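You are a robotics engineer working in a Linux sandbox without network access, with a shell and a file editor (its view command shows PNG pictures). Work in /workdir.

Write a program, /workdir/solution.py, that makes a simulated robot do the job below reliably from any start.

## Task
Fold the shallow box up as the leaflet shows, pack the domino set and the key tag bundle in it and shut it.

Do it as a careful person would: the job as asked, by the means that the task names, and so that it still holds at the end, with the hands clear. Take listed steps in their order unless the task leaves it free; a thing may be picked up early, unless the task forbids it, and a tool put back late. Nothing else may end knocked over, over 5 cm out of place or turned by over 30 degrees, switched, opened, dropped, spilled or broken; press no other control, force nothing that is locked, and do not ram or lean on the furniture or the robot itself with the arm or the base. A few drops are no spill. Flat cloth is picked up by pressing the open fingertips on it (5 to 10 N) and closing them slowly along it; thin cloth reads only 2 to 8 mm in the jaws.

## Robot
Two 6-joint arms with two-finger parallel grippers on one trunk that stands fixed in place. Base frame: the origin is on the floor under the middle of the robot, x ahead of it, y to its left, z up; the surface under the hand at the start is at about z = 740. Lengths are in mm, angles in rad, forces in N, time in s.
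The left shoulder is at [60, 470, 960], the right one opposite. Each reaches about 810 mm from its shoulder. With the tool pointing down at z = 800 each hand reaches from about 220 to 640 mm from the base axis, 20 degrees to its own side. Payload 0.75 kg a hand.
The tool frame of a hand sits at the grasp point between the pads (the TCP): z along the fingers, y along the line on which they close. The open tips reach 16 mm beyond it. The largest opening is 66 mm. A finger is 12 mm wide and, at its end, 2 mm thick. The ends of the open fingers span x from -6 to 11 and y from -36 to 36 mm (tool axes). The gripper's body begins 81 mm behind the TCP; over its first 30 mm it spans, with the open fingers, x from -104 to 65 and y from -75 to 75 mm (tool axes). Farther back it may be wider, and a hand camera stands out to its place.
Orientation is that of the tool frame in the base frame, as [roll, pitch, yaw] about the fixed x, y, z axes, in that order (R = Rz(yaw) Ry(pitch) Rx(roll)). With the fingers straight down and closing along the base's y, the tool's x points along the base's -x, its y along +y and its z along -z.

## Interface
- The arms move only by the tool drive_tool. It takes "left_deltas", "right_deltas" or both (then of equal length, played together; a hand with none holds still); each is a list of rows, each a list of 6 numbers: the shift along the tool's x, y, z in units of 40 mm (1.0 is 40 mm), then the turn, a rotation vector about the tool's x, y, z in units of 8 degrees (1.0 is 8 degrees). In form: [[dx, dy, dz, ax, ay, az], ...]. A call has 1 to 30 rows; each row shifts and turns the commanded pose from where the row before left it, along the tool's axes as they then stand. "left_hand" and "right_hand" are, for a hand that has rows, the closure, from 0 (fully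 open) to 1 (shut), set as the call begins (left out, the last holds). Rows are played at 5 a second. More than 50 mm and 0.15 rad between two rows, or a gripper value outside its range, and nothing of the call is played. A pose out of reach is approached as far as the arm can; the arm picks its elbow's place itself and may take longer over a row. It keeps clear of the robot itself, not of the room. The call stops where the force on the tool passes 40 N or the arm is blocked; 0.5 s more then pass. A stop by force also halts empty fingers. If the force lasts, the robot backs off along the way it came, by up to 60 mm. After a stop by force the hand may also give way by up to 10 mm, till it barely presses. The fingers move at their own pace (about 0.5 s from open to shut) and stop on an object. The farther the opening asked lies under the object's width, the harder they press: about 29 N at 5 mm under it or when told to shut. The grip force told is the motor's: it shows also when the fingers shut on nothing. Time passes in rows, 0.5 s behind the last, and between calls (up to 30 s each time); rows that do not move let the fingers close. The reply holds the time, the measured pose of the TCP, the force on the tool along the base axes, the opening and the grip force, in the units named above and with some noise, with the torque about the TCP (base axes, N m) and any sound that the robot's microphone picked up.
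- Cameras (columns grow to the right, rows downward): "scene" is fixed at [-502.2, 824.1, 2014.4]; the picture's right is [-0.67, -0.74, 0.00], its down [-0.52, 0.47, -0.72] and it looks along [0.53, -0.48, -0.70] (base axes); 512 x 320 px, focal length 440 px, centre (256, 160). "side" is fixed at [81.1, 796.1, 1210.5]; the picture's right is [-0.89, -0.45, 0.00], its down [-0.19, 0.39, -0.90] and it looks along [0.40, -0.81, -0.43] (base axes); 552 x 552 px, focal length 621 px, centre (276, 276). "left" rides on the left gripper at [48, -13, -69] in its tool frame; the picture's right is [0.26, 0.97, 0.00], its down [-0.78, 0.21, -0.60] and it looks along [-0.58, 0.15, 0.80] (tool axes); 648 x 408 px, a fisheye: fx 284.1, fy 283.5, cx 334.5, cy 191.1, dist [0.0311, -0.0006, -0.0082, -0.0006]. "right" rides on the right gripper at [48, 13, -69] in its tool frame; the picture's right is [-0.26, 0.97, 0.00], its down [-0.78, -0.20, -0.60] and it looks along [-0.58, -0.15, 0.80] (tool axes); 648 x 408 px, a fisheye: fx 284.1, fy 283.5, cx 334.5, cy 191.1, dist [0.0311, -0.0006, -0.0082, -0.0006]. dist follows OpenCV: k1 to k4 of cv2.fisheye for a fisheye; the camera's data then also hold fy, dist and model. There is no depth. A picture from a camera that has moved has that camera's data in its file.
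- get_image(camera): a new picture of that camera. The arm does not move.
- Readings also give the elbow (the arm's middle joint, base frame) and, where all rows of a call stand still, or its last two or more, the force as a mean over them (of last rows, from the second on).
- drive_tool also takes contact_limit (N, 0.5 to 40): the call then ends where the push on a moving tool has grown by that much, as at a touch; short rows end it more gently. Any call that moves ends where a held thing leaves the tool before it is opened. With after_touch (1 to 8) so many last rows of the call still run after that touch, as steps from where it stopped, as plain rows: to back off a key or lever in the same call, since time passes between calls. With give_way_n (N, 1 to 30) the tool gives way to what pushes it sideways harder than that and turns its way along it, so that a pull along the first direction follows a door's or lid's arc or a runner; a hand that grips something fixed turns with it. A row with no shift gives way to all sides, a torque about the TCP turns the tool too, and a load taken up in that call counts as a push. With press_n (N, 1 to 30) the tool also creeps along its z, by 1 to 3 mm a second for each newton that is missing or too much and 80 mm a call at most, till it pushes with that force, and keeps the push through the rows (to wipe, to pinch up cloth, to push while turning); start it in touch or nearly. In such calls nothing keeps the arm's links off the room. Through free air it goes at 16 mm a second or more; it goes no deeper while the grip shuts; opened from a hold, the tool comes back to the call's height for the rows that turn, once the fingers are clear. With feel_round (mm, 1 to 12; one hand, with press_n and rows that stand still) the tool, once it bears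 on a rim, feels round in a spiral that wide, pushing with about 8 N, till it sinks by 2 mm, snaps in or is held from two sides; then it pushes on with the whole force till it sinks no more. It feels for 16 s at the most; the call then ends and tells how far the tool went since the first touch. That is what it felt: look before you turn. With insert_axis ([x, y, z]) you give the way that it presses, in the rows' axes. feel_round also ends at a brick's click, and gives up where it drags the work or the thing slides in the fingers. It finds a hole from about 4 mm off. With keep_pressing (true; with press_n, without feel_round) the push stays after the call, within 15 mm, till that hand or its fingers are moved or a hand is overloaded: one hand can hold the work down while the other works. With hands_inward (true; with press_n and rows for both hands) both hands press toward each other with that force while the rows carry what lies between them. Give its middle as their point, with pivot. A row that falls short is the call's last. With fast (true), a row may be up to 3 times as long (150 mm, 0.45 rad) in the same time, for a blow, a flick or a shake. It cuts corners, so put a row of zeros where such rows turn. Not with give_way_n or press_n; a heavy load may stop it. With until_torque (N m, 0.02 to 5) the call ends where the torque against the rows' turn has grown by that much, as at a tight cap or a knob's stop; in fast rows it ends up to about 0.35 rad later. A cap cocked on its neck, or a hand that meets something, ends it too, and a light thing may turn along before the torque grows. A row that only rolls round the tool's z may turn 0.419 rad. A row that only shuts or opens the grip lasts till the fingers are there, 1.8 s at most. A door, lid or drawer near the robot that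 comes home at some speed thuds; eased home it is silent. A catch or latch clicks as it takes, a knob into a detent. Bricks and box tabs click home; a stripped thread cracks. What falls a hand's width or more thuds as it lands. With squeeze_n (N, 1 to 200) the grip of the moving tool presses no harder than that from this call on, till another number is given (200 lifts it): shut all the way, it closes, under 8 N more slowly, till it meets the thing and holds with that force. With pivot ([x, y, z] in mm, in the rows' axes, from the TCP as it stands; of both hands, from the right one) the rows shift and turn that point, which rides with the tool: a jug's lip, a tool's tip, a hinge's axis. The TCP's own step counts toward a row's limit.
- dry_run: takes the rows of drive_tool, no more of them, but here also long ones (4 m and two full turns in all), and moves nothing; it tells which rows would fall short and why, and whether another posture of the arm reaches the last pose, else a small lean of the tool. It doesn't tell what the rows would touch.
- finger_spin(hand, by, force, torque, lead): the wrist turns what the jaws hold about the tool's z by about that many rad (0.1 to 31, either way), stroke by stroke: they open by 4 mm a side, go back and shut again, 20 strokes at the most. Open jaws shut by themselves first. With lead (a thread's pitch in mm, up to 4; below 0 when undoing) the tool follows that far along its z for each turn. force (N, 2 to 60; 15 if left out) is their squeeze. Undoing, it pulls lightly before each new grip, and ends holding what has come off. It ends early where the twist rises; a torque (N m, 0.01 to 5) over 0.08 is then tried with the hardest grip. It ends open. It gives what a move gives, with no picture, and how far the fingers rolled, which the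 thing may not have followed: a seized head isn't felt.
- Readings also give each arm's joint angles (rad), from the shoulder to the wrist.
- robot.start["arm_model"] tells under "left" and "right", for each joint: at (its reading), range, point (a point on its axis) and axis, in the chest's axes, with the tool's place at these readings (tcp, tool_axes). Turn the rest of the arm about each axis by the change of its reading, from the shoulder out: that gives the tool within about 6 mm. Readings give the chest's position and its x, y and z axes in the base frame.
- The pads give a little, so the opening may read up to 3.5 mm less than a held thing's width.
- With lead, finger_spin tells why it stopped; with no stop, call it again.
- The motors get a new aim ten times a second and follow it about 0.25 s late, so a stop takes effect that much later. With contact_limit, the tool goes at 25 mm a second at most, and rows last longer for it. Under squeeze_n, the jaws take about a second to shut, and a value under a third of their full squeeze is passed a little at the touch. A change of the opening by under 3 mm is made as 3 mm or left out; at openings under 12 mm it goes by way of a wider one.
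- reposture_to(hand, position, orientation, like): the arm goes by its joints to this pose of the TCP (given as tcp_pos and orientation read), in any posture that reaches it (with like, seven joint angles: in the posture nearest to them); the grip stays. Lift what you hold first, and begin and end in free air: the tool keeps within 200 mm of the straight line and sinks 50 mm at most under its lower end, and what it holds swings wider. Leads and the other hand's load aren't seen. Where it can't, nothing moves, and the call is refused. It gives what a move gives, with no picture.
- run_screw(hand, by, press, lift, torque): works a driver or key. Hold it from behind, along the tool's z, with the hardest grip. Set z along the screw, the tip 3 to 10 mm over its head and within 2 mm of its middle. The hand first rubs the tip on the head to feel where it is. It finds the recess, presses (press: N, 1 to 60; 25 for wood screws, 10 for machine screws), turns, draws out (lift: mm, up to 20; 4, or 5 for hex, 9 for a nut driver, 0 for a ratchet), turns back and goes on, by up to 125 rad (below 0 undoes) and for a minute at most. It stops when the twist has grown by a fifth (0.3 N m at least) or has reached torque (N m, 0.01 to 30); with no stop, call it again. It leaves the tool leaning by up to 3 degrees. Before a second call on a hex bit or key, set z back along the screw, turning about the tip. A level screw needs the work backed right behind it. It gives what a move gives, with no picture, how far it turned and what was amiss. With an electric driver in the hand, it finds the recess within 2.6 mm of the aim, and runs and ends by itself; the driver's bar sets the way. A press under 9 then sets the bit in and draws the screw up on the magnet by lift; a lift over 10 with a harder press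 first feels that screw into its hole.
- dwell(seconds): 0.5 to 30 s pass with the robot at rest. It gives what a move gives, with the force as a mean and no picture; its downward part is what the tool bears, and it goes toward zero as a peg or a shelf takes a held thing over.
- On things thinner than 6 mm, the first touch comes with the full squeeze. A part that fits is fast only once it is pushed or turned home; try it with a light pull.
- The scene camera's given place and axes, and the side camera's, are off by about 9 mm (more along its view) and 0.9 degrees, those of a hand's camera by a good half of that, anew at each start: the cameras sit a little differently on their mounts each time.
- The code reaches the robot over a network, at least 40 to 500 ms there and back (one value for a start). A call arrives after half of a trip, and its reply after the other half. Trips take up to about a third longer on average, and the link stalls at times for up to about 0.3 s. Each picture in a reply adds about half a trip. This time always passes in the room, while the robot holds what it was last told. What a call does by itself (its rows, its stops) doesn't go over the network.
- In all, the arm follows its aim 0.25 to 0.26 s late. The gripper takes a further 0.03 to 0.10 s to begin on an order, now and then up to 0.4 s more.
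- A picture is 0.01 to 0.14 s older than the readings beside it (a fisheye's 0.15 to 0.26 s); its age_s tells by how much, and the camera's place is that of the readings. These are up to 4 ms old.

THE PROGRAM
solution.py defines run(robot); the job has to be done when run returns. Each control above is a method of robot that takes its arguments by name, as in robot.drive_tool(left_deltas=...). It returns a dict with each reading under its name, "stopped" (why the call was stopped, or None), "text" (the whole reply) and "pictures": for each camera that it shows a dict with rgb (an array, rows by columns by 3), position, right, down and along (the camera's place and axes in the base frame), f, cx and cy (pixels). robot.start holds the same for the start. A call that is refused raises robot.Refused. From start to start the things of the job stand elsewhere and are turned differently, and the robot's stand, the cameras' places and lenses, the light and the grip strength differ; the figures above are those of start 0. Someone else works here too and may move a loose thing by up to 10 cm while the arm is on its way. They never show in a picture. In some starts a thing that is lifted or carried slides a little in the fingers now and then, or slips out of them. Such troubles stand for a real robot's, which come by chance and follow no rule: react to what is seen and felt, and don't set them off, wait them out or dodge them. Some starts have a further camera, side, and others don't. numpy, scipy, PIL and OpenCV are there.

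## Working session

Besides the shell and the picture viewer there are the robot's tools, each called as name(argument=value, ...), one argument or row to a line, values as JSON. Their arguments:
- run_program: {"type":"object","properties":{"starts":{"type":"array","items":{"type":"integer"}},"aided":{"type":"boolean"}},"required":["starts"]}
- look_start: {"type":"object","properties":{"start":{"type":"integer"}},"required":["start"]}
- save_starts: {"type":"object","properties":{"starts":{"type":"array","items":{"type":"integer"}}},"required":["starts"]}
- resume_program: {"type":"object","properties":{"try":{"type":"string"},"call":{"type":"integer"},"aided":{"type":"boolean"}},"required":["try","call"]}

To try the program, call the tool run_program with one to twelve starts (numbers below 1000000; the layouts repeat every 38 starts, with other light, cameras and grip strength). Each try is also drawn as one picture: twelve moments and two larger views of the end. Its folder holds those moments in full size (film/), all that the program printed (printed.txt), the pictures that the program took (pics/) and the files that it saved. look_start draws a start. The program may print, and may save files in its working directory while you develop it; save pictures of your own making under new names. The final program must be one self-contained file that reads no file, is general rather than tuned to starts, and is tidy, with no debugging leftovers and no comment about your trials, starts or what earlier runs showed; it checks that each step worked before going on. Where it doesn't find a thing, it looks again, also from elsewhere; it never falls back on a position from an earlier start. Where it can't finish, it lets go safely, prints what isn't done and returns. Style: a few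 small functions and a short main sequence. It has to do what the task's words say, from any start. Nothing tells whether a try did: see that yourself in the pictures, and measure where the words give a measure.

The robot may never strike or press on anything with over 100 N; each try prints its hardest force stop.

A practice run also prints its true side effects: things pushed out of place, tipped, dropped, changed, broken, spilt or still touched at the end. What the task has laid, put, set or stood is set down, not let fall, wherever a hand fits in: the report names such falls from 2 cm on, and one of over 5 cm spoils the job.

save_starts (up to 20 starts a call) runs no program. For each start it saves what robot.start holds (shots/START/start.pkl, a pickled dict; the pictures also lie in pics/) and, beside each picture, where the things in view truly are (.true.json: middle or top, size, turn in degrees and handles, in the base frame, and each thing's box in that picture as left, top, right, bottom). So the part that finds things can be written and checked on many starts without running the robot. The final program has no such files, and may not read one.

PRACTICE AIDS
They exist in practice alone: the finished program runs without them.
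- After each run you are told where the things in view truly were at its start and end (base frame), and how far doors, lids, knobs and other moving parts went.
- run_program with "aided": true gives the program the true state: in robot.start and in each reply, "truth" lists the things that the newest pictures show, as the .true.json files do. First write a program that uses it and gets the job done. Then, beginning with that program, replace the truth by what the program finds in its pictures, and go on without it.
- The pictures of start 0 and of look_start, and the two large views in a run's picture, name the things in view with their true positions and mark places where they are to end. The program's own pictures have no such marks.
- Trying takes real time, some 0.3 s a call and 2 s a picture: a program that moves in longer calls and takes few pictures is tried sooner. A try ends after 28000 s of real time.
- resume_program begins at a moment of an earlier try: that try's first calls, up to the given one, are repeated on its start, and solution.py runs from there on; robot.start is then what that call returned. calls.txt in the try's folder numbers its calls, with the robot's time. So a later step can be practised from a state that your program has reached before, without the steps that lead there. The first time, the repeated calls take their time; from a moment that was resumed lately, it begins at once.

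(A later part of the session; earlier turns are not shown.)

```bash
cd /workdir; cat src/core.py
```

```text
"""Fold a mailer box up from its flat blank, pack two things in it and shut it.

Lengths are in mm, angles in degrees (joints in rad), forces in N. The box's frame has u across it, v towards
the lid and z up from the table. All is planned with the lid on the robot's left; where it lies on the right,
the world is mirrored and the hands swap roles.
"""
from collections import namedtuple
from contextlib import suppress
from itertools import product

import cv2
import numpy as np
from scipy.spatial.transform import Rotation

TABLE = 740.0
U, V, Z = np.eye(3)


class Failed(Exception):
    """A step did not work."""


def check(condition, trouble):
    if not condition:
        raise Failed(trouble)


# ---------------------------------------------------------------- geometry

def vec(*values):
    return np.array(values, float)


def turn(axis, degrees=1.0):
    return cv2.Rodrigues(np.radians(degrees) * np.asarray(axis, float))[0]


def rotvec(R):
    return Rotation.from_matrix(R).as_rotvec()


def unit(v):
    return v / np.maximum(np.linalg.norm(v, axis=-1, keepdims=True), 1e-9)


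def tool(yaw=0, tilt=0, towards=0):
    """Fingers down, closing along v turned by yaw, then tilted to point towards a heading."""
    return turn(turn(Z, towards) @ -V, tilt) @ turn(Z, yaw) @ np.diag([-1.0, 1.0, -1.0])


def tip(y=0.0):
    """A fingertip in tool axes, y from the middle of the jaws."""
    return vec(2.5, y, 16)


def finger(R, direction, width):
    """Of a hand's two fingertips, the one that lies towards a direction."""
    return tip(np.sign(R[:, 1] @ direction) * width / 2)


# The point `at` of the tool goes to p with orientation R and pushes with F. None keeps the last R or at.
Way = namedtuple('Way', 'p R at F')


class Frame:
    """A place on the table, or on a floor that lies on it."""

    def __init__(self, x=0.0, y=0.0, yaw=0.0, floor=0.0):
        self.pose, self.height = vec(x, y, yaw), TABLE + floor

    @classmethod
    def through(cls, point, place, yaw):
        """The frame with a yaw that has one of its points at a place."""
        return cls(*(place - turn(Z, yaw) @ point)[:2], yaw)

    @property
    def axes(self):
        return turn(Z, self.pose[2])

    def world(self, p):
        return np.asarray(p, float) @ self.axes.T + [*self.pose[:2], self.height]

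    def local(self, p):
        return (p - vec(*self.pose[:2], self.height)) @ self.axes

    def way(self, p, R=None, at=None, F=(0, 0, 0)):
        return Way(self.world(p), None if R is None else self.axes @ R, at, self.axes @ F)


# ---------------------------------------------------------------- arms

UPPER_ARM, FOREARM, HAND, ELBOW_BEND = 305.9, 300.0, 199.8, 0.1974
LOWEST, HIGHEST = vec(-3.05, -1.81, 0.035, -3.05, -1.83, -3.05), vec(3.05, 1.22, 3.1, 3.05, 2.19, 3.05)
STIFFNESS = vec(46, 300, 280, 25, 200, 15) * 1000      # N mm per rad
FRICTION = vec(2.6, 12.8, 6.5, 3.5, 3.8, 2) / 1000     # rad that a joint trails its command
FLANGE = np.array([[0, 0, 1.0], [0, 1, 0], [-1, 0, 0]])
OPEN = 66


def spin(axis, rad):
    return cv2.Rodrigues(rad * axis)[0]


class Arm:
    """One arm. It plans in true joint angles and makes up for their offsets, sag, friction and give."""

    def __init__(self, rig, side):
        self.rig, self.side = rig, side
        self.name = 'left' if side * rig.mirror[1] > 0 else 'right'
        self.shoulder = vec(60, 470 * side, 960)
        self.errors = np.zeros(15)      # joint offsets, the camera's shift and turn on its mount, the shoulder's shift
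        start, M = rig.robot.start, rig.mirror
        R, camera = Rotation.from_euler('xyz', start[self.name + '_orientation']).as_matrix(), start['pictures'][self.name]
        self.mount = (M * ((np.array(camera['position']) - start[self.name + '_tcp_pos']) @ R),
                      M[:, None] * (R.T @ np.array([camera['right'], camera['down'], camera['along']]).T))
        self.at = tip()
        self.resync()
        self.sent = self.holding(self.aim)

    def chain(self, q):
        """The tool's position and orientation, and a point on each joint's axis with its direction."""
        s, R = -self.side, spin(Z, -self.side * q[0])
        elbow = self.shoulder + R @ spin(V, q[1] + ELBOW_BEND) @ Z * UPPER_ARM
        fore = R @ spin(V, q[1] + q[2] - np.pi / 2) @ spin(U, s * q[3])
        wrist, hand = elbow + fore[:, 0] * FOREARM, fore @ spin(V, q[4]) @ spin(U, s * q[5])
        axes = [s * Z, R[:, 1], R[:, 1], s * fore[:, 0], fore[:, 1], s * hand[:, 0]]
        points = [self.shoulder, self.shoulder, elbow, wrist, wrist, wrist]
        return wrist + hand[:, 0] * HAND, hand @ FLANGE, np.array(points), np.array(axes)

    def solve(self, p, R):
        """The joint angles for a tool pose, or None."""
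        s, w = -self.side, p - R[:, 2] * HAND - self.shoulder - self.errors[12:]
        d = np.linalg.norm(w)
        if not 150 < d < UPPER_ARM + FOREARM - 2:
            return None
        q0 = s * np.arctan2(w[1], w[0])
        q1 = np.arccos(w[2] / d) - np.arccos((UPPER_ARM ** 2 + d * d - FOREARM ** 2) / (2 * UPPER_ARM * d)) - ELBOW_BEND
        q2 = np.arccos((d * d - UPPER_ARM ** 2 - FOREARM ** 2) / (2 * UPPER_ARM * FOREARM)) + ELBOW_BEND
        M = (spin(Z, s * q0) @ spin(V, q1 + q2 - np.pi / 2)).T @ R @ FLANGE.T
        q = vec(q0, q1, q2, s * np.arctan2(M[1, 0], -M[2, 0]), np.arccos(np.clip(M[0, 0], -1, 1)),
                s * np.arctan2(M[0, 1], M[0, 2]))
        return q if np.all((LOWEST < q - self.offsets) & (q - self.offsets < HIGHEST)) else None

    def sag(self, q):
        """What the command must exceed the joint angles by to carry the arm's weight."""
        _, R, points, axes = self.chain(q)
        masses = [(0.75, points[3] + R[:, 2] * 90), (0.7, points[2:4].mean(0)), (0.8, points[1:3].mean(0))]
        shoulder, elbow = (sum(m * np.cross(p - points[j], Z) @ axes[j] for m, p in masses[:4 - j]) for j in (1, 2))
        return vec(0, 31.4 * shoulder, 21.6 * elbow, 0, 0, 0) / 1e6

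    @property
    def other(self):
        return self.rig.arms[self.side < 0]

    @property
    def offsets(self):
        return np.radians(self.errors[:6])

    @property
    def joints(self):
        return np.delete(self.rig.reading[self.name + '_joint angles'], 2)

    @property
    def width(self):
        return self.rig.reading[self.name + '_width']

    @property
    def force(self):
        return self.rig.mirror * self.rig.reading[self.name + '_force']

    @property
    def torque(self):
        return 1000 * self.rig.axial * self.rig.reading[self.name + '_ft_torque']

    def target(self, at=None):
        return self.goal[0] + self.goal[1] @ (self.at if at is None else at)

    def where(self, at=None):
        p, R = self.chain(self.joints + self.offsets)[:2]
        return p + R @ (self.at if at is None else at) + self.errors[12:]

    def camera(self, joints):
        p, R = self.chain(joints + self.offsets)[:2]
        return p + R @ (self.mount[0] + self.errors[6:9]) + self.errors[12:], R @ turn(self.errors[9:12]) @ self.mount[1]

    def resync(self, q=None):
        """Plan on from the joint angles q, else from where the arm stands."""
        self.aim = self.joints + self.offsets if q is None else q
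        p, R = self.chain(self.aim)[:2]
        self.goal, self.push, self.slack = (p + self.errors[12:], R), np.zeros(3), np.zeros(6)

    def holding(self, q):
        """The commanded pose that keeps the arm at the joint angles q."""
        return self.chain(q - self.offsets + self.sag(q))[:2]

    def reaches(self, way):
        p = way.p - way.R @ way.at
        return all(self.solve(p + margin * unit(p - self.shoulder), way.R) is not None for margin in (0, 12))

    def jump(self, way):
        """Go through free air by the joints."""
        q, M = self.solve(way.p - way.R @ way.at, way.R), self.rig.mirror
        check(q is not None, f'the {self.name} hand cannot reach {way.p.round()}')
        p, R = self.holding(q)
        angles = Rotation.from_matrix(M[:, None] * R * M).as_euler('xyz')
        stop = self.rig.call('reposture_to', hand=self.name, position=(M * p).tolist(), orientation=angles.tolist(),
                             like=np.insert(q - self.offsets, 2, 0).tolist())
        check(not stop, stop)
        self.at, self.sent = way.at, (p, R)
        self.resync(q)

    def command(self, point, R, push):
        """The pose to send so that the tool's point comes there and pushes that hard."""
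        q = self.solve(point - R @ self.at, R)
        check(q is not None and abs(q - self.aim).max() < 0.8, f'the {self.name} hand cannot reach {point.round()}')
        _, _, points, axes = self.chain(q)
        aim = q + np.cross(axes, point - points) @ push / STIFFNESS
        self.slack, self.aim = np.clip(self.slack + (aim - self.aim) / 0.002, -1, 1), aim
        return self.chain(aim - self.offsets + self.sag(q) + self.slack * FRICTION)[:2]

    def go(self, *ways, grip=None, squeeze=None, step=30, swing=6, hold=0):
        """Go straight from way to way, by at most step mm and swing degrees a row, then rest for hold rows."""
        poses = []
        for way in ways:
            (p, R), self.at = self.goal, self.at if way.at is None else way.at
            start, twist = p + R @ self.at, np.zeros(3) if way.R is None else rotvec(R.T @ way.R)
            n = int(max(np.linalg.norm(way.p - start) / step, np.degrees(np.linalg.norm(twist)) / swing) * 0.999) + 1
            poses += [self.command(start + f * (way.p - start), R @ spin(twist, f), self.push + f * (way.F - self.push))
                      for f in np.arange(1, n + 1) / n]
            R = R @ spin(twist, 1)
            self.goal, self.push = (way.p - R @ self.at, R), way.F
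        options = {} if grip is None else {self.name + '_hand': float(np.clip(1 - grip / OPEN, 0, 1))}
        if squeeze:
            options['squeeze_n'] = squeeze
        poses = poses or [self.sent]
        self.play(poses + poses[-1:] * hold, options)

    def play(self, poses, options):
        """Send poses as rows. Card that slips off the fingers stops a call; then both arms take up their aims again."""
        while poses:
            rows, done, M, A, other = [], [], self.rig.mirror, self.rig.axial, self.other.sent
            for (p0, R0), (p1, R1) in zip([self.sent] + poses, poses):
                shift, twist = (p1 - p0) @ R0, rotvec(R0.T @ R1)
                n = int(max(np.linalg.norm(shift) / 48, np.linalg.norm(twist) / 0.145)) + 1
                if len(rows) + n > 30:
                    break
                rows += [[*M * (shift @ spin(twist, i / n)) / 40 / n, *A * np.degrees(twist) / 8 / n] for i in range(n)]
                done.append(len(rows))
            stop = self.rig.call('drive_tool', **{self.name + '_deltas': np.array(rows).tolist()}, **options)
            if not stop:
                self.sent, poses = poses[len(done) - 1], poses[len(done):]
                continue
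            check('left the tool' in stop, stop)
            poses = poses[min(np.searchsorted(done, int(stop.split()[3])), len(done) - 1):]
            self.other.play([other], {})

    def bear(self, F):
        """Push with F from where the fingertip has come to rest, so that no error of place adds to the force."""
        self.go(Way(self.where(), None, None, F), hold=1)

    def press(self, way, force):
        """Come down on a way's point and bear on it."""
        self.go(way._replace(p=way.p + 8 * Z))
        self.go(way, way._replace(F=-0.7 * force * Z), step=4, hold=1)
        check(abs(self.where()[2] - way.p[2]) < 9, 'the card is not where it was expected')
        self.bear(-force * Z)

    def lower(self, way, distance):
        """Feel down the last stretch to a way's point. Tells how far over it the hand comes to rest."""
        for above in range(distance, -1, -4):
            self.go(way._replace(p=way.p + above * Z))
            if self.force[2] > 9 and self.where()[2] > self.target()[2] + 2.5:
                break
        return self.where()[2] - way.p[2]

    def rise(self, height):
        """Ease off and go straight up to a height over the table."""
        p = self.target()
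        if p[2] < TABLE + height - 1 or self.push.any():
            self.go(*(Way(vec(*p[:2], z), None, None, np.zeros(3)) for z in (p[2], max(p[2], TABLE + height))))

    def hover(self, way, grip, height=90):
        """Go over a way's point through free air, and set the jaws there."""
        self.rise(min(height, 110))
        self.jump(Way(vec(*way.p[:2], TABLE + height), way.R, way.at, np.zeros(3)))
        self.go(grip=grip, squeeze=200)


class Rig:
    """The robot, seen as it is or in a mirror. One arm works at the box's front and one at its back."""

    def __init__(self, robot):
        self.robot, self.reading, self.clicks = robot, robot.start, 0
        self.edge, self.views = 380, []      # x of the table's front edge, and the pictures that map the table
        self.things = {}                     # where the things to be packed were last seen
        self.face(1)

    def face(self, sign):
        self.mirror, self.axial = vec(1, sign, 1), vec(sign, 1, sign)
        self.front, self.back = self.arms = Arm(self, -1), Arm(self, 1)

    def over_table(self, points):
        """Which points lie over the part of the table that is worked on."""
        return (points[..., 0] > self.edge + 4) & (points[..., 0] < 610) & (abs(points[..., 1]) < 480)

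    def call(self, control, **arguments):
        try:
            self.reading = getattr(self.robot, control)(**arguments)
        except self.robot.Refused as refusal:
            return f'refused: {refusal}'
        self.clicks += sum(line.count('click') for line in self.reading['text'].split('\n') if line.startswith('heard'))
        for arm in self.arms if self.reading['stopped'] else ():
            arm.sent = arm.holding(arm.joints + arm.offsets)
        return self.reading['stopped']

    def wait(self, seconds):
        self.call('dwell', seconds=seconds)
```

```bash
cd /workdir; cat src/skills.py
```

```text
# ---------------------------------------------------------------- working the card

class Hinge:
    """A crease as a hand works it: a point on it, the way its flap points when flat, and the flap's length."""

    def __init__(self, u, v, outward, length, z=CARD / 2):
        self.origin, self.outward, self.length, self.axis = vec(u, v, z), outward, length, np.cross(outward, Z)

    def turn(self, angle):
        return turn(self.axis, angle)

    def along(self, angle):
        return self.turn(angle) @ self.outward

    def point(self, r, angle, outside=0.0):
        return self.origin + r * self.along(angle) + outside * self.along(angle - 90)

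    def angle(self, p):
        """How far the flap is folded if p lies on its outer face."""
        across, up = (p - self.origin) @ -self.outward, p[2] - self.origin[2]
        return 180 - np.degrees(np.arctan2(up, across) - np.arcsin(1.5 / max(np.hypot(up, across), 2)))


CREASES = {'inner': Hinge(0, -138.4, -V, 47.1), 'flap': Hinge(0, 284.6, V, 40.4),
           **{('side', s): Hinge(76.5 * s, -58, s * U, 49.8) for s in (1, -1)},
           **{('wing', s): Hinge(72 * s, 235, s * U, 41.3) for s in (1, -1)}}


def corner_towards(R, direction):
    """The end of the shut fingertips' edge that lies towards a direction."""
    return vec(8 if R[:, 0] @ direction > 0 else -5, 0, 16)


def pin(arm, box, force=21):
    """Pin the base or the lid to the table with shut fingers, the hand leaning out of the other one's way."""
    u, v, towards = (0, 64, -90) if arm is arm.rig.back else (-15, 155, 80)
    way = box.way((u, v, CARD), tool(0, 40, towards), tip())
    if arm.push[2] > 1 - force or np.linalg.norm(arm.where() - way.p) > 12:
        arm.hover(way, grip=0)
        arm.press(way, force)


def prise(arm, box, hinge, yaw):
    """Break a flat crease: one fingertip pins the card behind it, the other takes the flap's edge and tips it up."""
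    length, inward, anchor = hinge.length, -hinge.outward, hinge.point(-9, 0, -1.5)
    width, lean, p = min(OPEN, length + 18), -5.0, anchor.copy()

    def way(F):
        return box.way(p, hinge.turn(lean) @ tool(yaw), finger(tool(yaw), inward, width + 2), F)

    def bear(push=0, **jaws):
        arm.go(way(push * inward - 24 * Z), swing=3, **jaws)
        p[2] -= np.clip(22 - arm.force[2], -10, 10) / 8
        trace(f'{arm.width - length:.1f}' if jaws else '.')

    def rock(step, count):
        """Lean the hand until its weight passes to the other fingertip, so that both are down."""
        nonlocal lean
        for _ in range(count):
            if np.sign(step) * (arm.torque @ box.axes @ hinge.axis) < -4 * arm.force[2]:
                break
            lean += step
            bear()
    arm.hover(way(0 * Z), grip=width)
    arm.press(way(0 * Z), 20)
    p = box.local(arm.target())
    rock(0.6, 10)
    p[:2], width = anchor[:2], length + 7
    bear(grip=length - 4, squeeze=11, hold=6)
    bear(grip=arm.width - 3, squeeze=5)
    width, p[:2] = arm.width, box.local(arm.where(finger(tool(yaw), inward, arm.width + 2)))[:2]
    trace(f'b{(hinge.origin - p) @ hinge.outward:.1f} |')
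    rock(-0.4, 6)
    width = arm.width
    for lean, squeeze in ((lean + 1.5, 6), (3, 12), (18, 12), (32, 9), (44, 6)):
        bear(5.5, grip=width - 9, squeeze=squeeze)
        if arm.width < width - 7:
            break
    dbg('prise', arm)
    arm.go(grip=width + 3, hold=2)
    held, lean, p = lean > 40, 24, box.local(arm.where())
    arm.go(way(-8 * Z), squeeze=200, hold=1)
    arm.rise(80)
    return held


def sweep(arm, box, hinge, end):
    """Lift a broken flap by its edge with shut fingers, push it over to an angle and hold it there to set."""
    length, (yaw, tilt, stiffness) = hinge.length, (0, 0, 1) if end > 140 else (90, 20, 0.5)
    at = corner_towards(tool(yaw), -hinge.outward)

    def way(angle, down=0):
        R = hinge.turn(-tilt * np.clip((150 - angle) / 60, 0, 1)) @ tool(yaw)
        torque, depth = (22 + angle) * stiffness, np.interp(angle, (0, 30, 110, 140), (8, 11, 9, 3))
        if angle < 100 - tilt:
            pull = torque / length * hinge.along(angle + 90) - 3 * np.cos(np.radians(angle)) * hinge.along(angle)
            return box.way(hinge.point(length, angle, 1.5) + depth * hinge.turn(10) @ R[:, 2], R, at, pull)
        pull = torque / (length - depth) * hinge.along(angle + 90)
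        return box.way(hinge.point(length - depth, angle, 1.5), R, at, pull + down * hinge.along(255))
    first = box.local(way(18).p)
    first[2] = max(first[2], 6)
    start = first + 8 * hinge.outward
    arm.hover(way(18)._replace(p=box.world(start)), grip=0)
    arm.go(box.way(start + 12 * Z))
    arm.go(box.way(start), box.way(first), *map(way, np.linspace(24, min(end, 150), (min(end, 150) - 18) // 6)), step=8, hold=1)
    for down in range(4 * (end > 160), 25, 4):      # the ears make a side hard to press down
        arm.go(way(end, down), step=5, hold=1)
        trace(f'{hinge.angle(box.local(arm.where())):.0f}/{arm.force[2]:.0f}')
        if end < 160 or hinge.angle(box.local(arm.where())) > end - 4 or arm.force[2] > 30:
            break
    arm.rig.wait(10)
    reached = hinge.angle(box.local(arm.where())) > end - 12
    dbg('swept', arm)
    arm.go(*(box.way(hinge.point(length - 6, angle, 1.5), F=(angle - 90) / 20 * hinge.along(angle + 90))
             for angle in np.linspace(end - 10, 95, 5)),
           box.way(hinge.point(length - 6, min(76, end * 0.5), 3)), box.way(hinge.point(length + 45, min(84, end * 0.55), 8)))
    return reached


def twist_ear(arm, box, s):
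    """Pinch a front ear and twist it well past square, keeping its side upright."""
    def way(angle, side=91, height=21):
        lean, twist = turn(V, s * (90 - side)), turn(Z, -s * angle)
        return box.way(vec(76.5 * s, -78.2, 1.5) + lean @ (twist @ (-36 * V) + height * Z), lean @ twist @ tool(90 * s), tip())
    start = max(-25, box.angles['front ear', s])
    arm.hover(way(start, 94), grip=58)
    arm.go(way(start, 94))
    arm.go(grip=0, hold=2)
    dbg('ear', arm)
    check(1 < arm.width < 6, 'the ear is not between the fingers')
    arm.go(*map(way, np.linspace(start, 152, 24)), swing=8, hold=1)
    arm.rig.wait(8)
    dbg('twisted', arm)
    arm.go(*map(way, np.linspace(152, 90, 9)), swing=8)
    arm.go(way(90), way(90), way(90, height=80), grip=22)


FRONT = Hinge(0, -81.6, -V, 49.9)


def on_inner_wall(r, wall, top, inner):
    """A point on the inner wall's outer face; its angle and that of the wall's top count from the front wall."""
    return FRONT.point(49.9, wall) + 6.9 * FRONT.along(wall + top) + FRONT.point(r, wall + inner, 1.5) - FRONT.origin


def lift_front(arm, box, width):
    """Raise the front wall by the inner wall's edge, the jaws opening on the way."""
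    def way(wall, width=0):
        inner = min(15 + 0.67 * wall, 42)
        tilt, depth = np.interp(wall + inner, (15, 88, 132), (-30, -25, 0)), np.interp(wall, (0, 30, 90), (6, 12, 16))
        R = FRONT.turn(tilt) @ tool()
        at_edge = on_inner_wall(47.1, wall, inner / 2, inner) + depth * FRONT.along(tilt - 63) + 2 * FRONT.along(tilt)
        on_face = on_inner_wall(47.1 - depth, wall, inner / 2, inner) + 2 * FRONT.along(wall + inner - 90)
        pull = (0.5 + wall / 60) * FRONT.along(wall + 90) - 2 * np.cos(np.radians(wall)) * FRONT.along(wall)
        blend = np.clip((wall + inner - tilt - 117) / 10, 0, 1)
        return box.way(at_edge + blend * (on_face - at_edge), R, finger(R, V, width), pull)
    start = box.local(way(0).p) - 8 * V
    arm.hover(way(0)._replace(p=box.world(start)), grip=0)
    arm.go(box.way(start + 10 * Z))
    arm.go(box.way(start), way(0), step=5)
    arm.go(*map(way, range(3, 61, 3)))
    arm.go(*(way(wall, width) for wall in range(63, 91, 3)), grip=width)


def roll_top(arm, box):
    """Roll the wall's top over the ears, pressing close to its crease so that this is the one that gives."""
    lift_front(arm, box, 20)
    dbg('wall up', arm)
    inner, outer = (finger(tool(), side, 20) for side in (V, -V))
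    arm.go(*(box.way(on_inner_wall(32, 90, 16, angle), FRONT.turn(1.25 * (45 - angle)) @ tool(), inner,
                     4 * FRONT.along(angle + 180)) for angle in (50, 55, 60, 65)), hold=1)
    for top, angle, tilt, F in ((20, 65, -33, (0, 5, -11)), (45, 90, -22, (0, 4, -11)), (70, 115, -10, (0, 2, -9)),
                                (92, 132, 0, (0, 1, -7))):
        arm.go(box.way(on_inner_wall(11, 90, top, angle), FRONT.turn(tilt) @ tool(), outer, F), step=3, swing=4, hold=1)
    arm.rig.wait(8)
    dbg('rolled', arm)
    arm.go(box.way(on_inner_wall(11, 90, 60, 95)), box.way((0, -85, 110)), step=12)


def tuck_inner_wall(arm, box):
    """Stand the front wall up with one finger, fold the inner wall down with the other and pinch them together."""
    def way(p, tilt, width, F=(0, 0, 0)):
        return box.way(p, FRONT.turn(tilt) @ tool(), finger(tool(), -V, width), F)
    start = FRONT.point(40, 40, 5)
    arm.hover(way(start - 55 * V, -40, OPEN), grip=OPEN)
    arm.go(way(start, -40, OPEN))
    arm.go(*(way(FRONT.point(40, wall, 1.5), -40, OPEN, max(0, wall - 50) / 10 * FRONT.along(wall + 90))
             for wall in range(45, 91, 9)), hold=1)
    for width, tilt, z, down in ((55, -40, 41, 0), (45, -32, 41, 0), (42, -14, 37, 2), (38, 0, 32, 2), (33, 0, 20, 4),
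                                 (33, 0, 9, 3), (25, 0, 9, 1), (17, 0, 9, 1)):
        arm.go(way((0, -83.1, z), tilt, width, (0, 1, -down)), grip=width, swing=4, step=5, hold=1)
    dbg('deep', arm)
    arm.go(way((0, -78.5, 9), 0, 0), grip=0, hold=3)
    dbg('pinched', arm)
    check(arm.width < 12, 'the inner wall does not fold down')
    p = box.local(arm.where())
    for width, squeeze in ((0, 12), (10.5, 200), (0, 6)):      # the tabs find their slots as the pinch eases
        p[2] -= 2
        arm.go(way(p, 0, 0, -6 * Z), grip=width, squeeze=squeeze, hold=5)
        if arm.rig.clicks:
            break
    arm.go(way((0, -78.5, 8), 0, 0), grip=24, squeeze=200, hold=1)
    arm.go(grip=40)
    arm.rise(100)


def press_top(arm, box):
    """Press the front wall's top until the tabs are home in their slots."""
    p = vec(0, -76.5, 53)
    arm.hover(box.way(p, tool(90), tip()), grip=0)
    arm.go(box.way(p + 8 * Z), box.way(p), step=8)
    for force in (6, 13, 20):
        arm.go(box.way(p - force / 8 * Z, F=-force * Z), hold=2)
    dbg('pressed', arm)
    arm.rise(100)


def clamp_front(arm, box):
    """Hold the box by its front wall."""
    p = vec(0, -78, 26)
    arm.hover(box.way(p, tool(), tip()), grip=36)
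    arm.go(box.way(p))
    arm.go(grip=0, hold=3)
    dbg('clamp', arm)
    check(4 < arm.width < 14, 'the front wall is not between the fingers')
    arm.go(box.way(p, F=-10 * Z))


def unclamp(arm, box):
    arm.go(box.way((0, -78, 28)), grip=30, hold=2)
    arm.rise(90)


def push_ear(arm, box, s):
    """Push a back ear round by its top edge, well past square."""
    hinge, R, at = vec(76.5 * s, 78.2, 49), tool(90, 18, -55), vec(2.5, 0, 2)

    def way(angle, force=0):
        along, ahead = turn(Z, s * angle) @ V, turn(Z, s * (angle + 90)) @ V
        return box.way(hinge + 36 * along - 10 * ahead, R, at, force * ahead)
    arm.hover(way(-66), grip=0, height=110)
    arm.go(way(-66))
    arm.go(*(way(angle, np.clip((angle + 50) / 25, 0, 2)) for angle in range(-56, 165, 10)), way(166, 3), hold=1)
    arm.rig.wait(9)
    dbg('pushed', arm)
    arm.go(*(way(angle, (angle - 90) / 35) for angle in range(150, 80, -15)), way(85))
    arm.rise(120)


# ---------------------------------------------------------------- the lid

BACK = Hinge(0, 81.6, V, 202)      # the back wall and the lid, taken as one flap
LID = Hinge(0, 81.6, V, 152.8, z=51.7)      # the lid on the upright back wall, shut at 180 degrees


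def break_back(arm, box):
    """Lift the lid by its flap far enough for it to stay off the table."""
    def way(angle, lead=0, r=18):
        flap = angle + 66 + lead
        return box.way(BACK.point(203, angle) + r * BACK.along(flap), BACK.turn(flap - 90) @ tool(), tip())
    arm.hover(way(0, r=90), grip=36)
    arm.go(way(0))
    arm.go(grip=0, hold=2)
    check(1 < arm.width < 6, 'the flap is not between the fingers')
    arm.go(*(way(angle, angle / 8) for angle in range(4, 49, 4)))
    arm.rig.wait(6)
    dbg('lifted', arm)
    arm.go(*(way(angle, angle / 8) for angle in (40, 33, 27, 20, 14)))
    arm.go(way(14, 2), way(14, 2), way(14, 2, 70), grip=30)


def swing_lid(rig, box):
    """Raise the back wall and swing the lid most of the way over, while the front hand keeps the box from sliding."""
    R = BACK.turn(-42) @ tool(90)
    at = corner_towards(R, -V)

    def rising(angle):
        depth, blend = np.interp(angle, (7, 50, 70), (20, 22, 35)), np.clip((angle - 60) / 10, 0, 1)
        at_edge, on_face = BACK.point(202, angle) + depth * BACK.along(-116), BACK.point(202 - depth, angle, 1.5)
        pull = 0.7 * BACK.along(angle + 90) - np.cos(np.radians(angle)) * BACK.along(angle)
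        return box.way(at_edge + blend * (on_face - at_edge), R, at, pull)

    def falling(angle):
        r = 117 - 1.3 * max(0, angle - 25)
        return box.way(LID.point(r, 90 + angle, 1.5), R, at, 82 / r * LID.along(200 + 0.6 * angle))
    start = box.local(rising(12).p) + 35 * V
    rig.back.go(box.way(box.local(rig.back.where()) + vec(0, 40, 10)), box.way(start + vec(0, 15, 60), R, at),
                box.way(start), grip=0, swing=8)
    rig.back.go(*map(rising, range(12, 61, 3)))
    dbg('60', rig.back)
    unclamp(rig.front, box)
    rig.front.go(box.way((0, -135, 80), tool(0, 48, 90)))
    rig.front.go(box.way((0, -110, 30)), box.way((0, -86, 30)), grip=0)
    rig.back.go(*map(rising, range(63, 91, 3)))
    rig.back.go(*map(falling, range(5, 66, 5)))
    dbg('65', rig.back, rig.front)
    rig.front.go(box.way((0, -145, 40)), box.way((0, -150, 110)))


def tuck_flap(rig, box):
    """Cup the lid's front corner between the jaws, bend the flap in behind the front wall and lower the lid."""
    front, back, width = rig.front, rig.back, 58
    upper, lower = (finger(tool(), side, width) for side in (V, -V))

    def cup(gap, flap, outside=0, inward=0):
        p = LID.point(152.8, 180 - gap) + 24 * LID.along(180 - gap + flap) + (1.5 + outside) * LID.along(90 - gap + flap)
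        tilt = np.degrees(np.arcsin((LID.point(0, 180 - gap, 1.5) - p) @ LID.along(90 - gap) / width)) - gap
        return box.way(p + inward * V, LID.turn(tilt) @ tool(), lower, -0.4 * Z)
    first = cup(20, 64, outside=8)
    front.go(first._replace(p=first.p + 35 * Z, F=np.zeros(3)), first, grip=width)
    dbg('cup', front, back)
    back.go(box.way(box.local(back.where()) + vec(0, 10, 20)), *map(box.way, ((0, 105, 70), (0, 100, 32), (0, 85, 32))))
    back.go(box.way((0, 84, 32), F=-1.8 * V))
    inward = 5
    front.go(cup(20, 75, inward=1), cup(19, 92, inward=3), cup(18, 106, inward=inward), step=3, hold=1)
    for _ in range(6):
        short = box.local(back.where())[1] - 83.1 + box.local(cup(18, 106).p)[1] - box.local(front.where())[1]
        dbg(f'push {short:.1f}', front, back)
        if short < 1.2:
            break
        inward += 1.5 * short
        front.go(cup(18, 106, inward=inward), step=3, hold=1)
    front.go(cup(14, 106, inward=inward), cup(11, 105, inward=inward), step=3, hold=1)
    dbg('in', front, back)
    back.go(box.way((0, 84, 32), F=-0.5 * V))
    front.go(box.way(LID.point(124, 170, 1.5), None, upper, -0.5 * Z), step=4)
    dbg('free', front, back)
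    for force in (1, 2, 3, 4, 5.5, 7, 9):
        front.go(box.way(LID.point(124, 180, 1.5), F=-force * Z), step=4, hold=1)
        dbg(f'press {force}', front)
        if box.local(front.where())[2] < 52.5:
            break
    rig.wait(8)
    back.go(box.way((0, 95, 35)), box.way((0, 200, 150)))
    front.go(box.way(LID.point(124, 180, 8)), box.way((0, -60, 120)))
```

```bash
cd /workdir; cat src/main.py
```

```text
# ---------------------------------------------------------------- moving things

def stations(rig):
    """Where the box is to lie for its front, for its lid and for packing, so that all is in reach.

    The flaps on the near side lie either well on the table or well over its edge, where no finger catches on it."""
    x = np.clip(402, rig.edge + 86, rig.edge + 96) if rig.edge > 290 else max(410, rig.edge + 150)
    beyond = max(0, x - 400)
    return vec(x, -85 - 1.5 * beyond, 0), vec(x, -85 + 0.75 * beyond, 0), vec(400 + 0.9 * beyond, -20 + 0.3 * beyond, 0)


def touch(arm, box, end, force):
    """Press on the hand's end of the box, at a point that it can follow until the box lies at `end`."""
    leans = ((0, 25, 70), (0, 40, 55), (-40, 40, 55), (45, 25, 90))
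    choices = [(vec(u, v, CARD), tool(0, tilt, -arm.side * towards))
               for v in ((205, 245, 270) if arm.side > 0 else (-20, -50, -105)) for u, tilt, towards in leans]
    for p, R in choices:
        points = [frame.world(p) for frame in (box, end)]
        if all(arm.rig.over_table(q - 12 * U) and arm.reaches(Way(q + z * Z, R, tip(), None)) for q in points for z in (0, 90)):
            way = Way(points[0], R, tip(), 0 * Z)
            arm.hover(way, grip=0)
            arm.press(way, force)
            return box.local(arm.where())
    raise Failed('the box is out of reach')


def slide(arm, *points):
    """Draw the card along with the pressing fingertip, which gives a little."""
    flat, height = vec(1, 1, 0), arm.target() * Z
    path = np.array([arm.where(), *points]) * flat
    headings = unit(np.diff(path, axis=0))
    path[-1] += 2 * headings[-1]
    arm.go(*(Way(p + height, None, None, 3.5 * h - 13 * Z) for p, h in zip(path[1:], headings)), step=10, hold=1)
    for _ in range(3):
        lag = path[-1] - arm.where() * flat
        trace(f'{I(lag[:2])} F{arm.force[2]:.0f}')
        if np.linalg.norm(lag) < 2.5:
            break
        arm.go(Way(arm.target() + 0.8 * lag, None, None, arm.push), hold=1)
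    arm.bear(-4 * Z)
    arm.rise(90)


def drag(rig, box, point, goal):
    """Turn the box square about a fingertip of the front hand, then slide a point of it to a goal with that hand."""
    yaw = box.pose[2] if abs(box.pose[2]) < 2.5 else -np.sign(box.pose[2])
    end = Frame.through(point, goal, yaw)
    p = touch(rig.front, box, end, 7)
    if yaw != box.pose[2]:
        frames = [Frame.through(p, box.world(p), angle) for angle in np.linspace(box.pose[2], yaw, 6)]
        q = touch(rig.back, box, frames[-1], 13)
        slide(rig.back, *(frame.world(q) for frame in frames[1:]))
        rest(rig.back)
    rig.front.bear(-13 * Z)
    slide(rig.front, end.world(p))
    box.pose = end.pose


def place(rig, box, station, arm):
    """Bring the box to one of its stations; what counts is the end that is worked on there."""
    point = (-58, 235, 0)[station] * V
    goal = Frame(*stations(rig)[station]).world(point)
    for _ in range(4):
        locate(arm, box)
        if np.all(abs(box.world(point) - goal) < (7, 10, 1)) and abs(box.pose[2]) < 4.5:
            return
        rest(*rig.arms)
        drag(rig, box, point, goal)
        rest(arm.other)
    raise Failed('the box does not slide into place')


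def holds(arm, name):
    return abs(arm.width - THINGS[name][1]) < 6


def pick_up(arm, name, place, R):
    """Take a thing across its width and lift it."""
    arm.hover(place.way(12 * Z, R, tip()), grip=min(OPEN, THINGS[name][1] + 18))
    check(arm.lower(place.way(12 * Z), 20) < 6, f'the fingers do not pass the {name}')
    arm.go(grip=0, hold=3)
    dbg('grasp', arm)
    check(holds(arm, name), f'the {name} is not between the fingers')
    arm.rise(90)


def put_down(arm, name, place, R):
    """Carry the thing in the hand to a place and let go of it once it stands."""
    arm.go(place.way(90 * Z, R), swing=8, hold=1)
    check(holds(arm, name), f'the {name} has slipped out of the hand')
    check(arm.lower(place.way(10 * Z), 56) < 16, f'something lies under the {name}')
    dbg('down', arm)
    arm.go(grip=arm.width + 7, hold=2)
    arm.rise(100)


def move_thing(rig, name, source, goal):
    """Move a thing from one place to another; where that fails, it is put back."""
    arm = arm_for(rig, source)
    R = grasp_tool(arm, source)
    pick_up(arm, name, source, R)
    try:
        put_down(arm, name, goal, R)
        rig.things[name] = goal
    except Failed:
        arm.resync()
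        if holds(arm, name):
            arm.rise(90)
            put_down(arm, name, source, R)
        raise


# ---------------------------------------------------------------- the steps

def free_table(rig, box):
    """The part of the table that neither the box nor the hands will pass over."""
    first, _, last = stations(rig)
    seen = cv2.morphologyEx(np.uint8(table_map(rig)), cv2.MORPH_OPEN, np.ones((9, 9)))
    table, (x, y, _) = cv2.fillConvexPoly(seen, cv2.convexHull(cv2.findNonZero(seen)), 1), ROOM.points().T
    busy = np.uint8((abs(x - first[0]) < 150) & (y > first[1] - 235) & (y < last[1] + 360)).T
    for f in np.linspace(0, 1, 10):
        busy |= Box(*box.pose + f * (first - box.pose)).silhouette(vec(0, 0, 1e7), ROOM)
    return table & ~cv2.dilate(busy, np.ones((9, 9)))


def lay_ready(rig, box, name):
    """See that a thing to be packed lies out of the way and in easy reach."""
    free, (length, width, _), source = free_table(rig, box), THINGS[name], find_thing(rig, box, name)
    arm = arm_for(rig, source)
    outline = source.world([(u * length / 2, v * width / 2, 0) for u in (-1, 0, 1) for v in (-1, 1)])
    column, row = np.int32(ROOM.pixels(outline, vec(0, 0, 1e7))).T
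    dbg(f'{name} {source.pose} {free[row, column]}')
    if not free[row, column].all() or not np.allclose(grasp_tool(arm, source), GRASP):
        spots = ROOM.points()[cv2.erode(free, np.ones((39, 21))) > 0]
        spot = spots[np.linalg.norm(spots - vec(440, 430 * arm.side, TABLE), axis=1).argmin()]
        move_thing(rig, name, source, Frame(*spot[:2]))
    rest(arm)


def loosen(rig, box, name):
    """Break a flap's crease so that the flap stands off the table."""
    hinge = CREASES[name]
    arm = rig.arms[int(hinge.origin[1] > 0)]
    place(rig, box, int(arm is rig.back), arm)
    held = prise(arm, box, hinge, -90 * arm.side * abs(hinge.outward[0]))
    box.angles[name] = max(box.angles[name], 15 * held)
    locate(arm, box, {name: 20})
    check(held, 'the flap slipped off the finger')
    box.loose.add(name)


def raise_flap(rig, box, name):
    """Fold a side, a wing or the lid's flap so far over that it stays up."""
    hinge = CREASES[name]
    arm = rig.arms[int(hinge.origin[1] > 0)]
    if name not in box.loose:
        loosen(rig, box, name)
    locate(arm, box)
    pin(arm.other, box)
    end, expect = (108, {name: 66}) if name == 'flap' else (154, {name: 96})
    if arm is rig.front:
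        end, expect = 163, {name: 96, ('front ear', name[1]): -45, ('back ear', name[1]): -45}
    reached = sweep(arm, box, hinge, end)
    locate(arm, box, expect)
    if box.angles[name] < 35:
        box.loose.remove(name)
        box.angles.update({**dict.fromkeys(expect, 0), name: box.angles[name]})
    check(reached and box.angles[name] > expect[name] - 20, 'the flap does not stay up')


def fold_front_ear(rig, box, s):
    locate(rig.front, box)
    pin(rig.back, box)
    twist_ear(rig.front, box, s)
    locate(rig.front, box, {('side', s): 90, ('front ear', s): 87})
    check(box.angles['front ear', s] > 65, 'the ear does not stay in')


def roll_front(rig, box):
    locate(rig.front, box)
    pin(rig.back, box)
    roll_top(rig.front, box)
    locate(rig.front, box, {'front': 52, 'top': 54, 'inner': 22})
    check(box.angles['front'] > 35 and box.angles['top'] + box.angles['inner'] > 50, 'the front wall is not rolled over')


def lock_front(rig, box):
    locate(rig.front, box)
    pin(rig.back, box)
    tuck_inner_wall(rig.front, box)
    dbg('tucked')
    press_top(rig.front, box)
    box.angles.update(top=90, inner=90)
    locate(rig.front, box, {'front': 90})
    check(box.angles['front'] > 80 and rig.clicks, 'the tabs are not in their slots')


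def fold_back_ear(rig, box, s):
    place(rig, box, 2, rig.back)
    clamp_front(rig.front, box)
    push_ear(rig.back, box, s)
    unclamp(rig.front, box)
    locate(rig.back, box, {('back ear', s): 103})
    check(box.angles['back ear', s] > 80, 'the ear does not stay in')


def pack(rig, box, name):
    """Lay a thing across the box, where it leaves room for the other one and for the lid's wings and flap."""
    width, in_front = THINGS[name][1], name == min(THINGS, key=lambda thing: rig.things[thing].pose[1])
    slot = vec(0, width / 2 - 46.5 if in_front else 54 - width / 2, CARD)
    place(rig, box, 2, rig.back)
    for _ in range(4):
        rest(*rig.arms)
        source = find_thing(rig, box, name)
        error = np.r_[(box.local(source.world(0 * Z)) - slot)[:2], (source.pose[2] - box.pose[2] + 90) % 180 - 90]
        dbg(f'{name} off {error}')
        if np.all(abs(error) < (5, 7, 6)):
            return rest(*rig.arms)
        move_thing(rig, name, source, Frame(*box.world(slot)[:2], box.pose[2], CARD))
    raise Failed(f'the {name} does not lie in its place')


def shut_lid(rig, box):
    place(rig, box, 2, rig.back)
    clamp_front(rig.front, box)
    if box.angles['back'] < 25:
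        break_back(rig.back, box)
    swing_lid(rig, box)
    tuck_flap(rig, box)
    rest(*rig.arms)
    rig.wait(10)
    locate(rig.back, box, {'back': 88, 'lid': 92, 'flap': 86}, {'back': 53, 'lid': 57}, {'back': 10, 'lid': 8})
    check(box.angles['back'] + box.angles['lid'] > 170, 'the lid does not stay shut')


STEPS = [
    *((f'lay the {name} ready', lay_ready, name) for name in THINGS),
    *(('break the creases of the tray', loosen, name) for name in (('side', 1), ('side', -1), 'inner')),
    *(('raise the sides', raise_flap, ('side', s)) for s in (1, -1)),
    *(('fold the front ears in', fold_front_ear, s) for s in (1, -1)),
    ('roll the front wall over', roll_front),
    ('lock the front wall', lock_front),
    *(('break the creases of the lid', loosen, name) for name in (('wing', 1), ('wing', -1), 'flap')),
    *(('raise the wings and the flap', raise_flap, name) for name in (('wing', 1), ('wing', -1), 'flap')),
    *(('fold the back ears in', fold_back_ear, s) for s in (1, -1)),
    *((f'pack the {name}', pack, name) for name in THINGS),
    ('shut the lid', shut_lid)]


# ---------------------------------------------------------------- the whole job

def let_go(rig):
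    """Ease off, open the fingers a little and take both hands away."""
    for arm in rig.arms:
        arm.resync()
    for arm in rig.arms:
        with suppress(Failed):
            arm.go(grip=arm.width + 12 * (arm.width > 1), squeeze=200, hold=3)
            rest(arm)


def attempt(rig, step, *arguments, tries=5):
    """Do a step, again if need be."""
    for _ in range(tries):
        try:
            return step(rig, *arguments)
        except (Failed, ValueError, cv2.error) as trouble:
            reason = trouble
            dbg(f'RETRY {trouble}', *rig.arms)
            let_go(rig)
    raise Failed(reason)


def run(robot):
    rig, done = Rig(robot), 0
    try:
        box = attempt(rig, survey, tries=2)
        for done, (_, step, *arguments) in enumerate(STEPS):
            attempt(rig, step, box, *arguments)
    except Failed as trouble:
        print(f'Stopped: {trouble}. Not done:', ', '.join(dict.fromkeys(step[0] for step in STEPS[done:])))
    else:
        rest(*rig.arms)
        print('The box is folded, packed and shut.')
```

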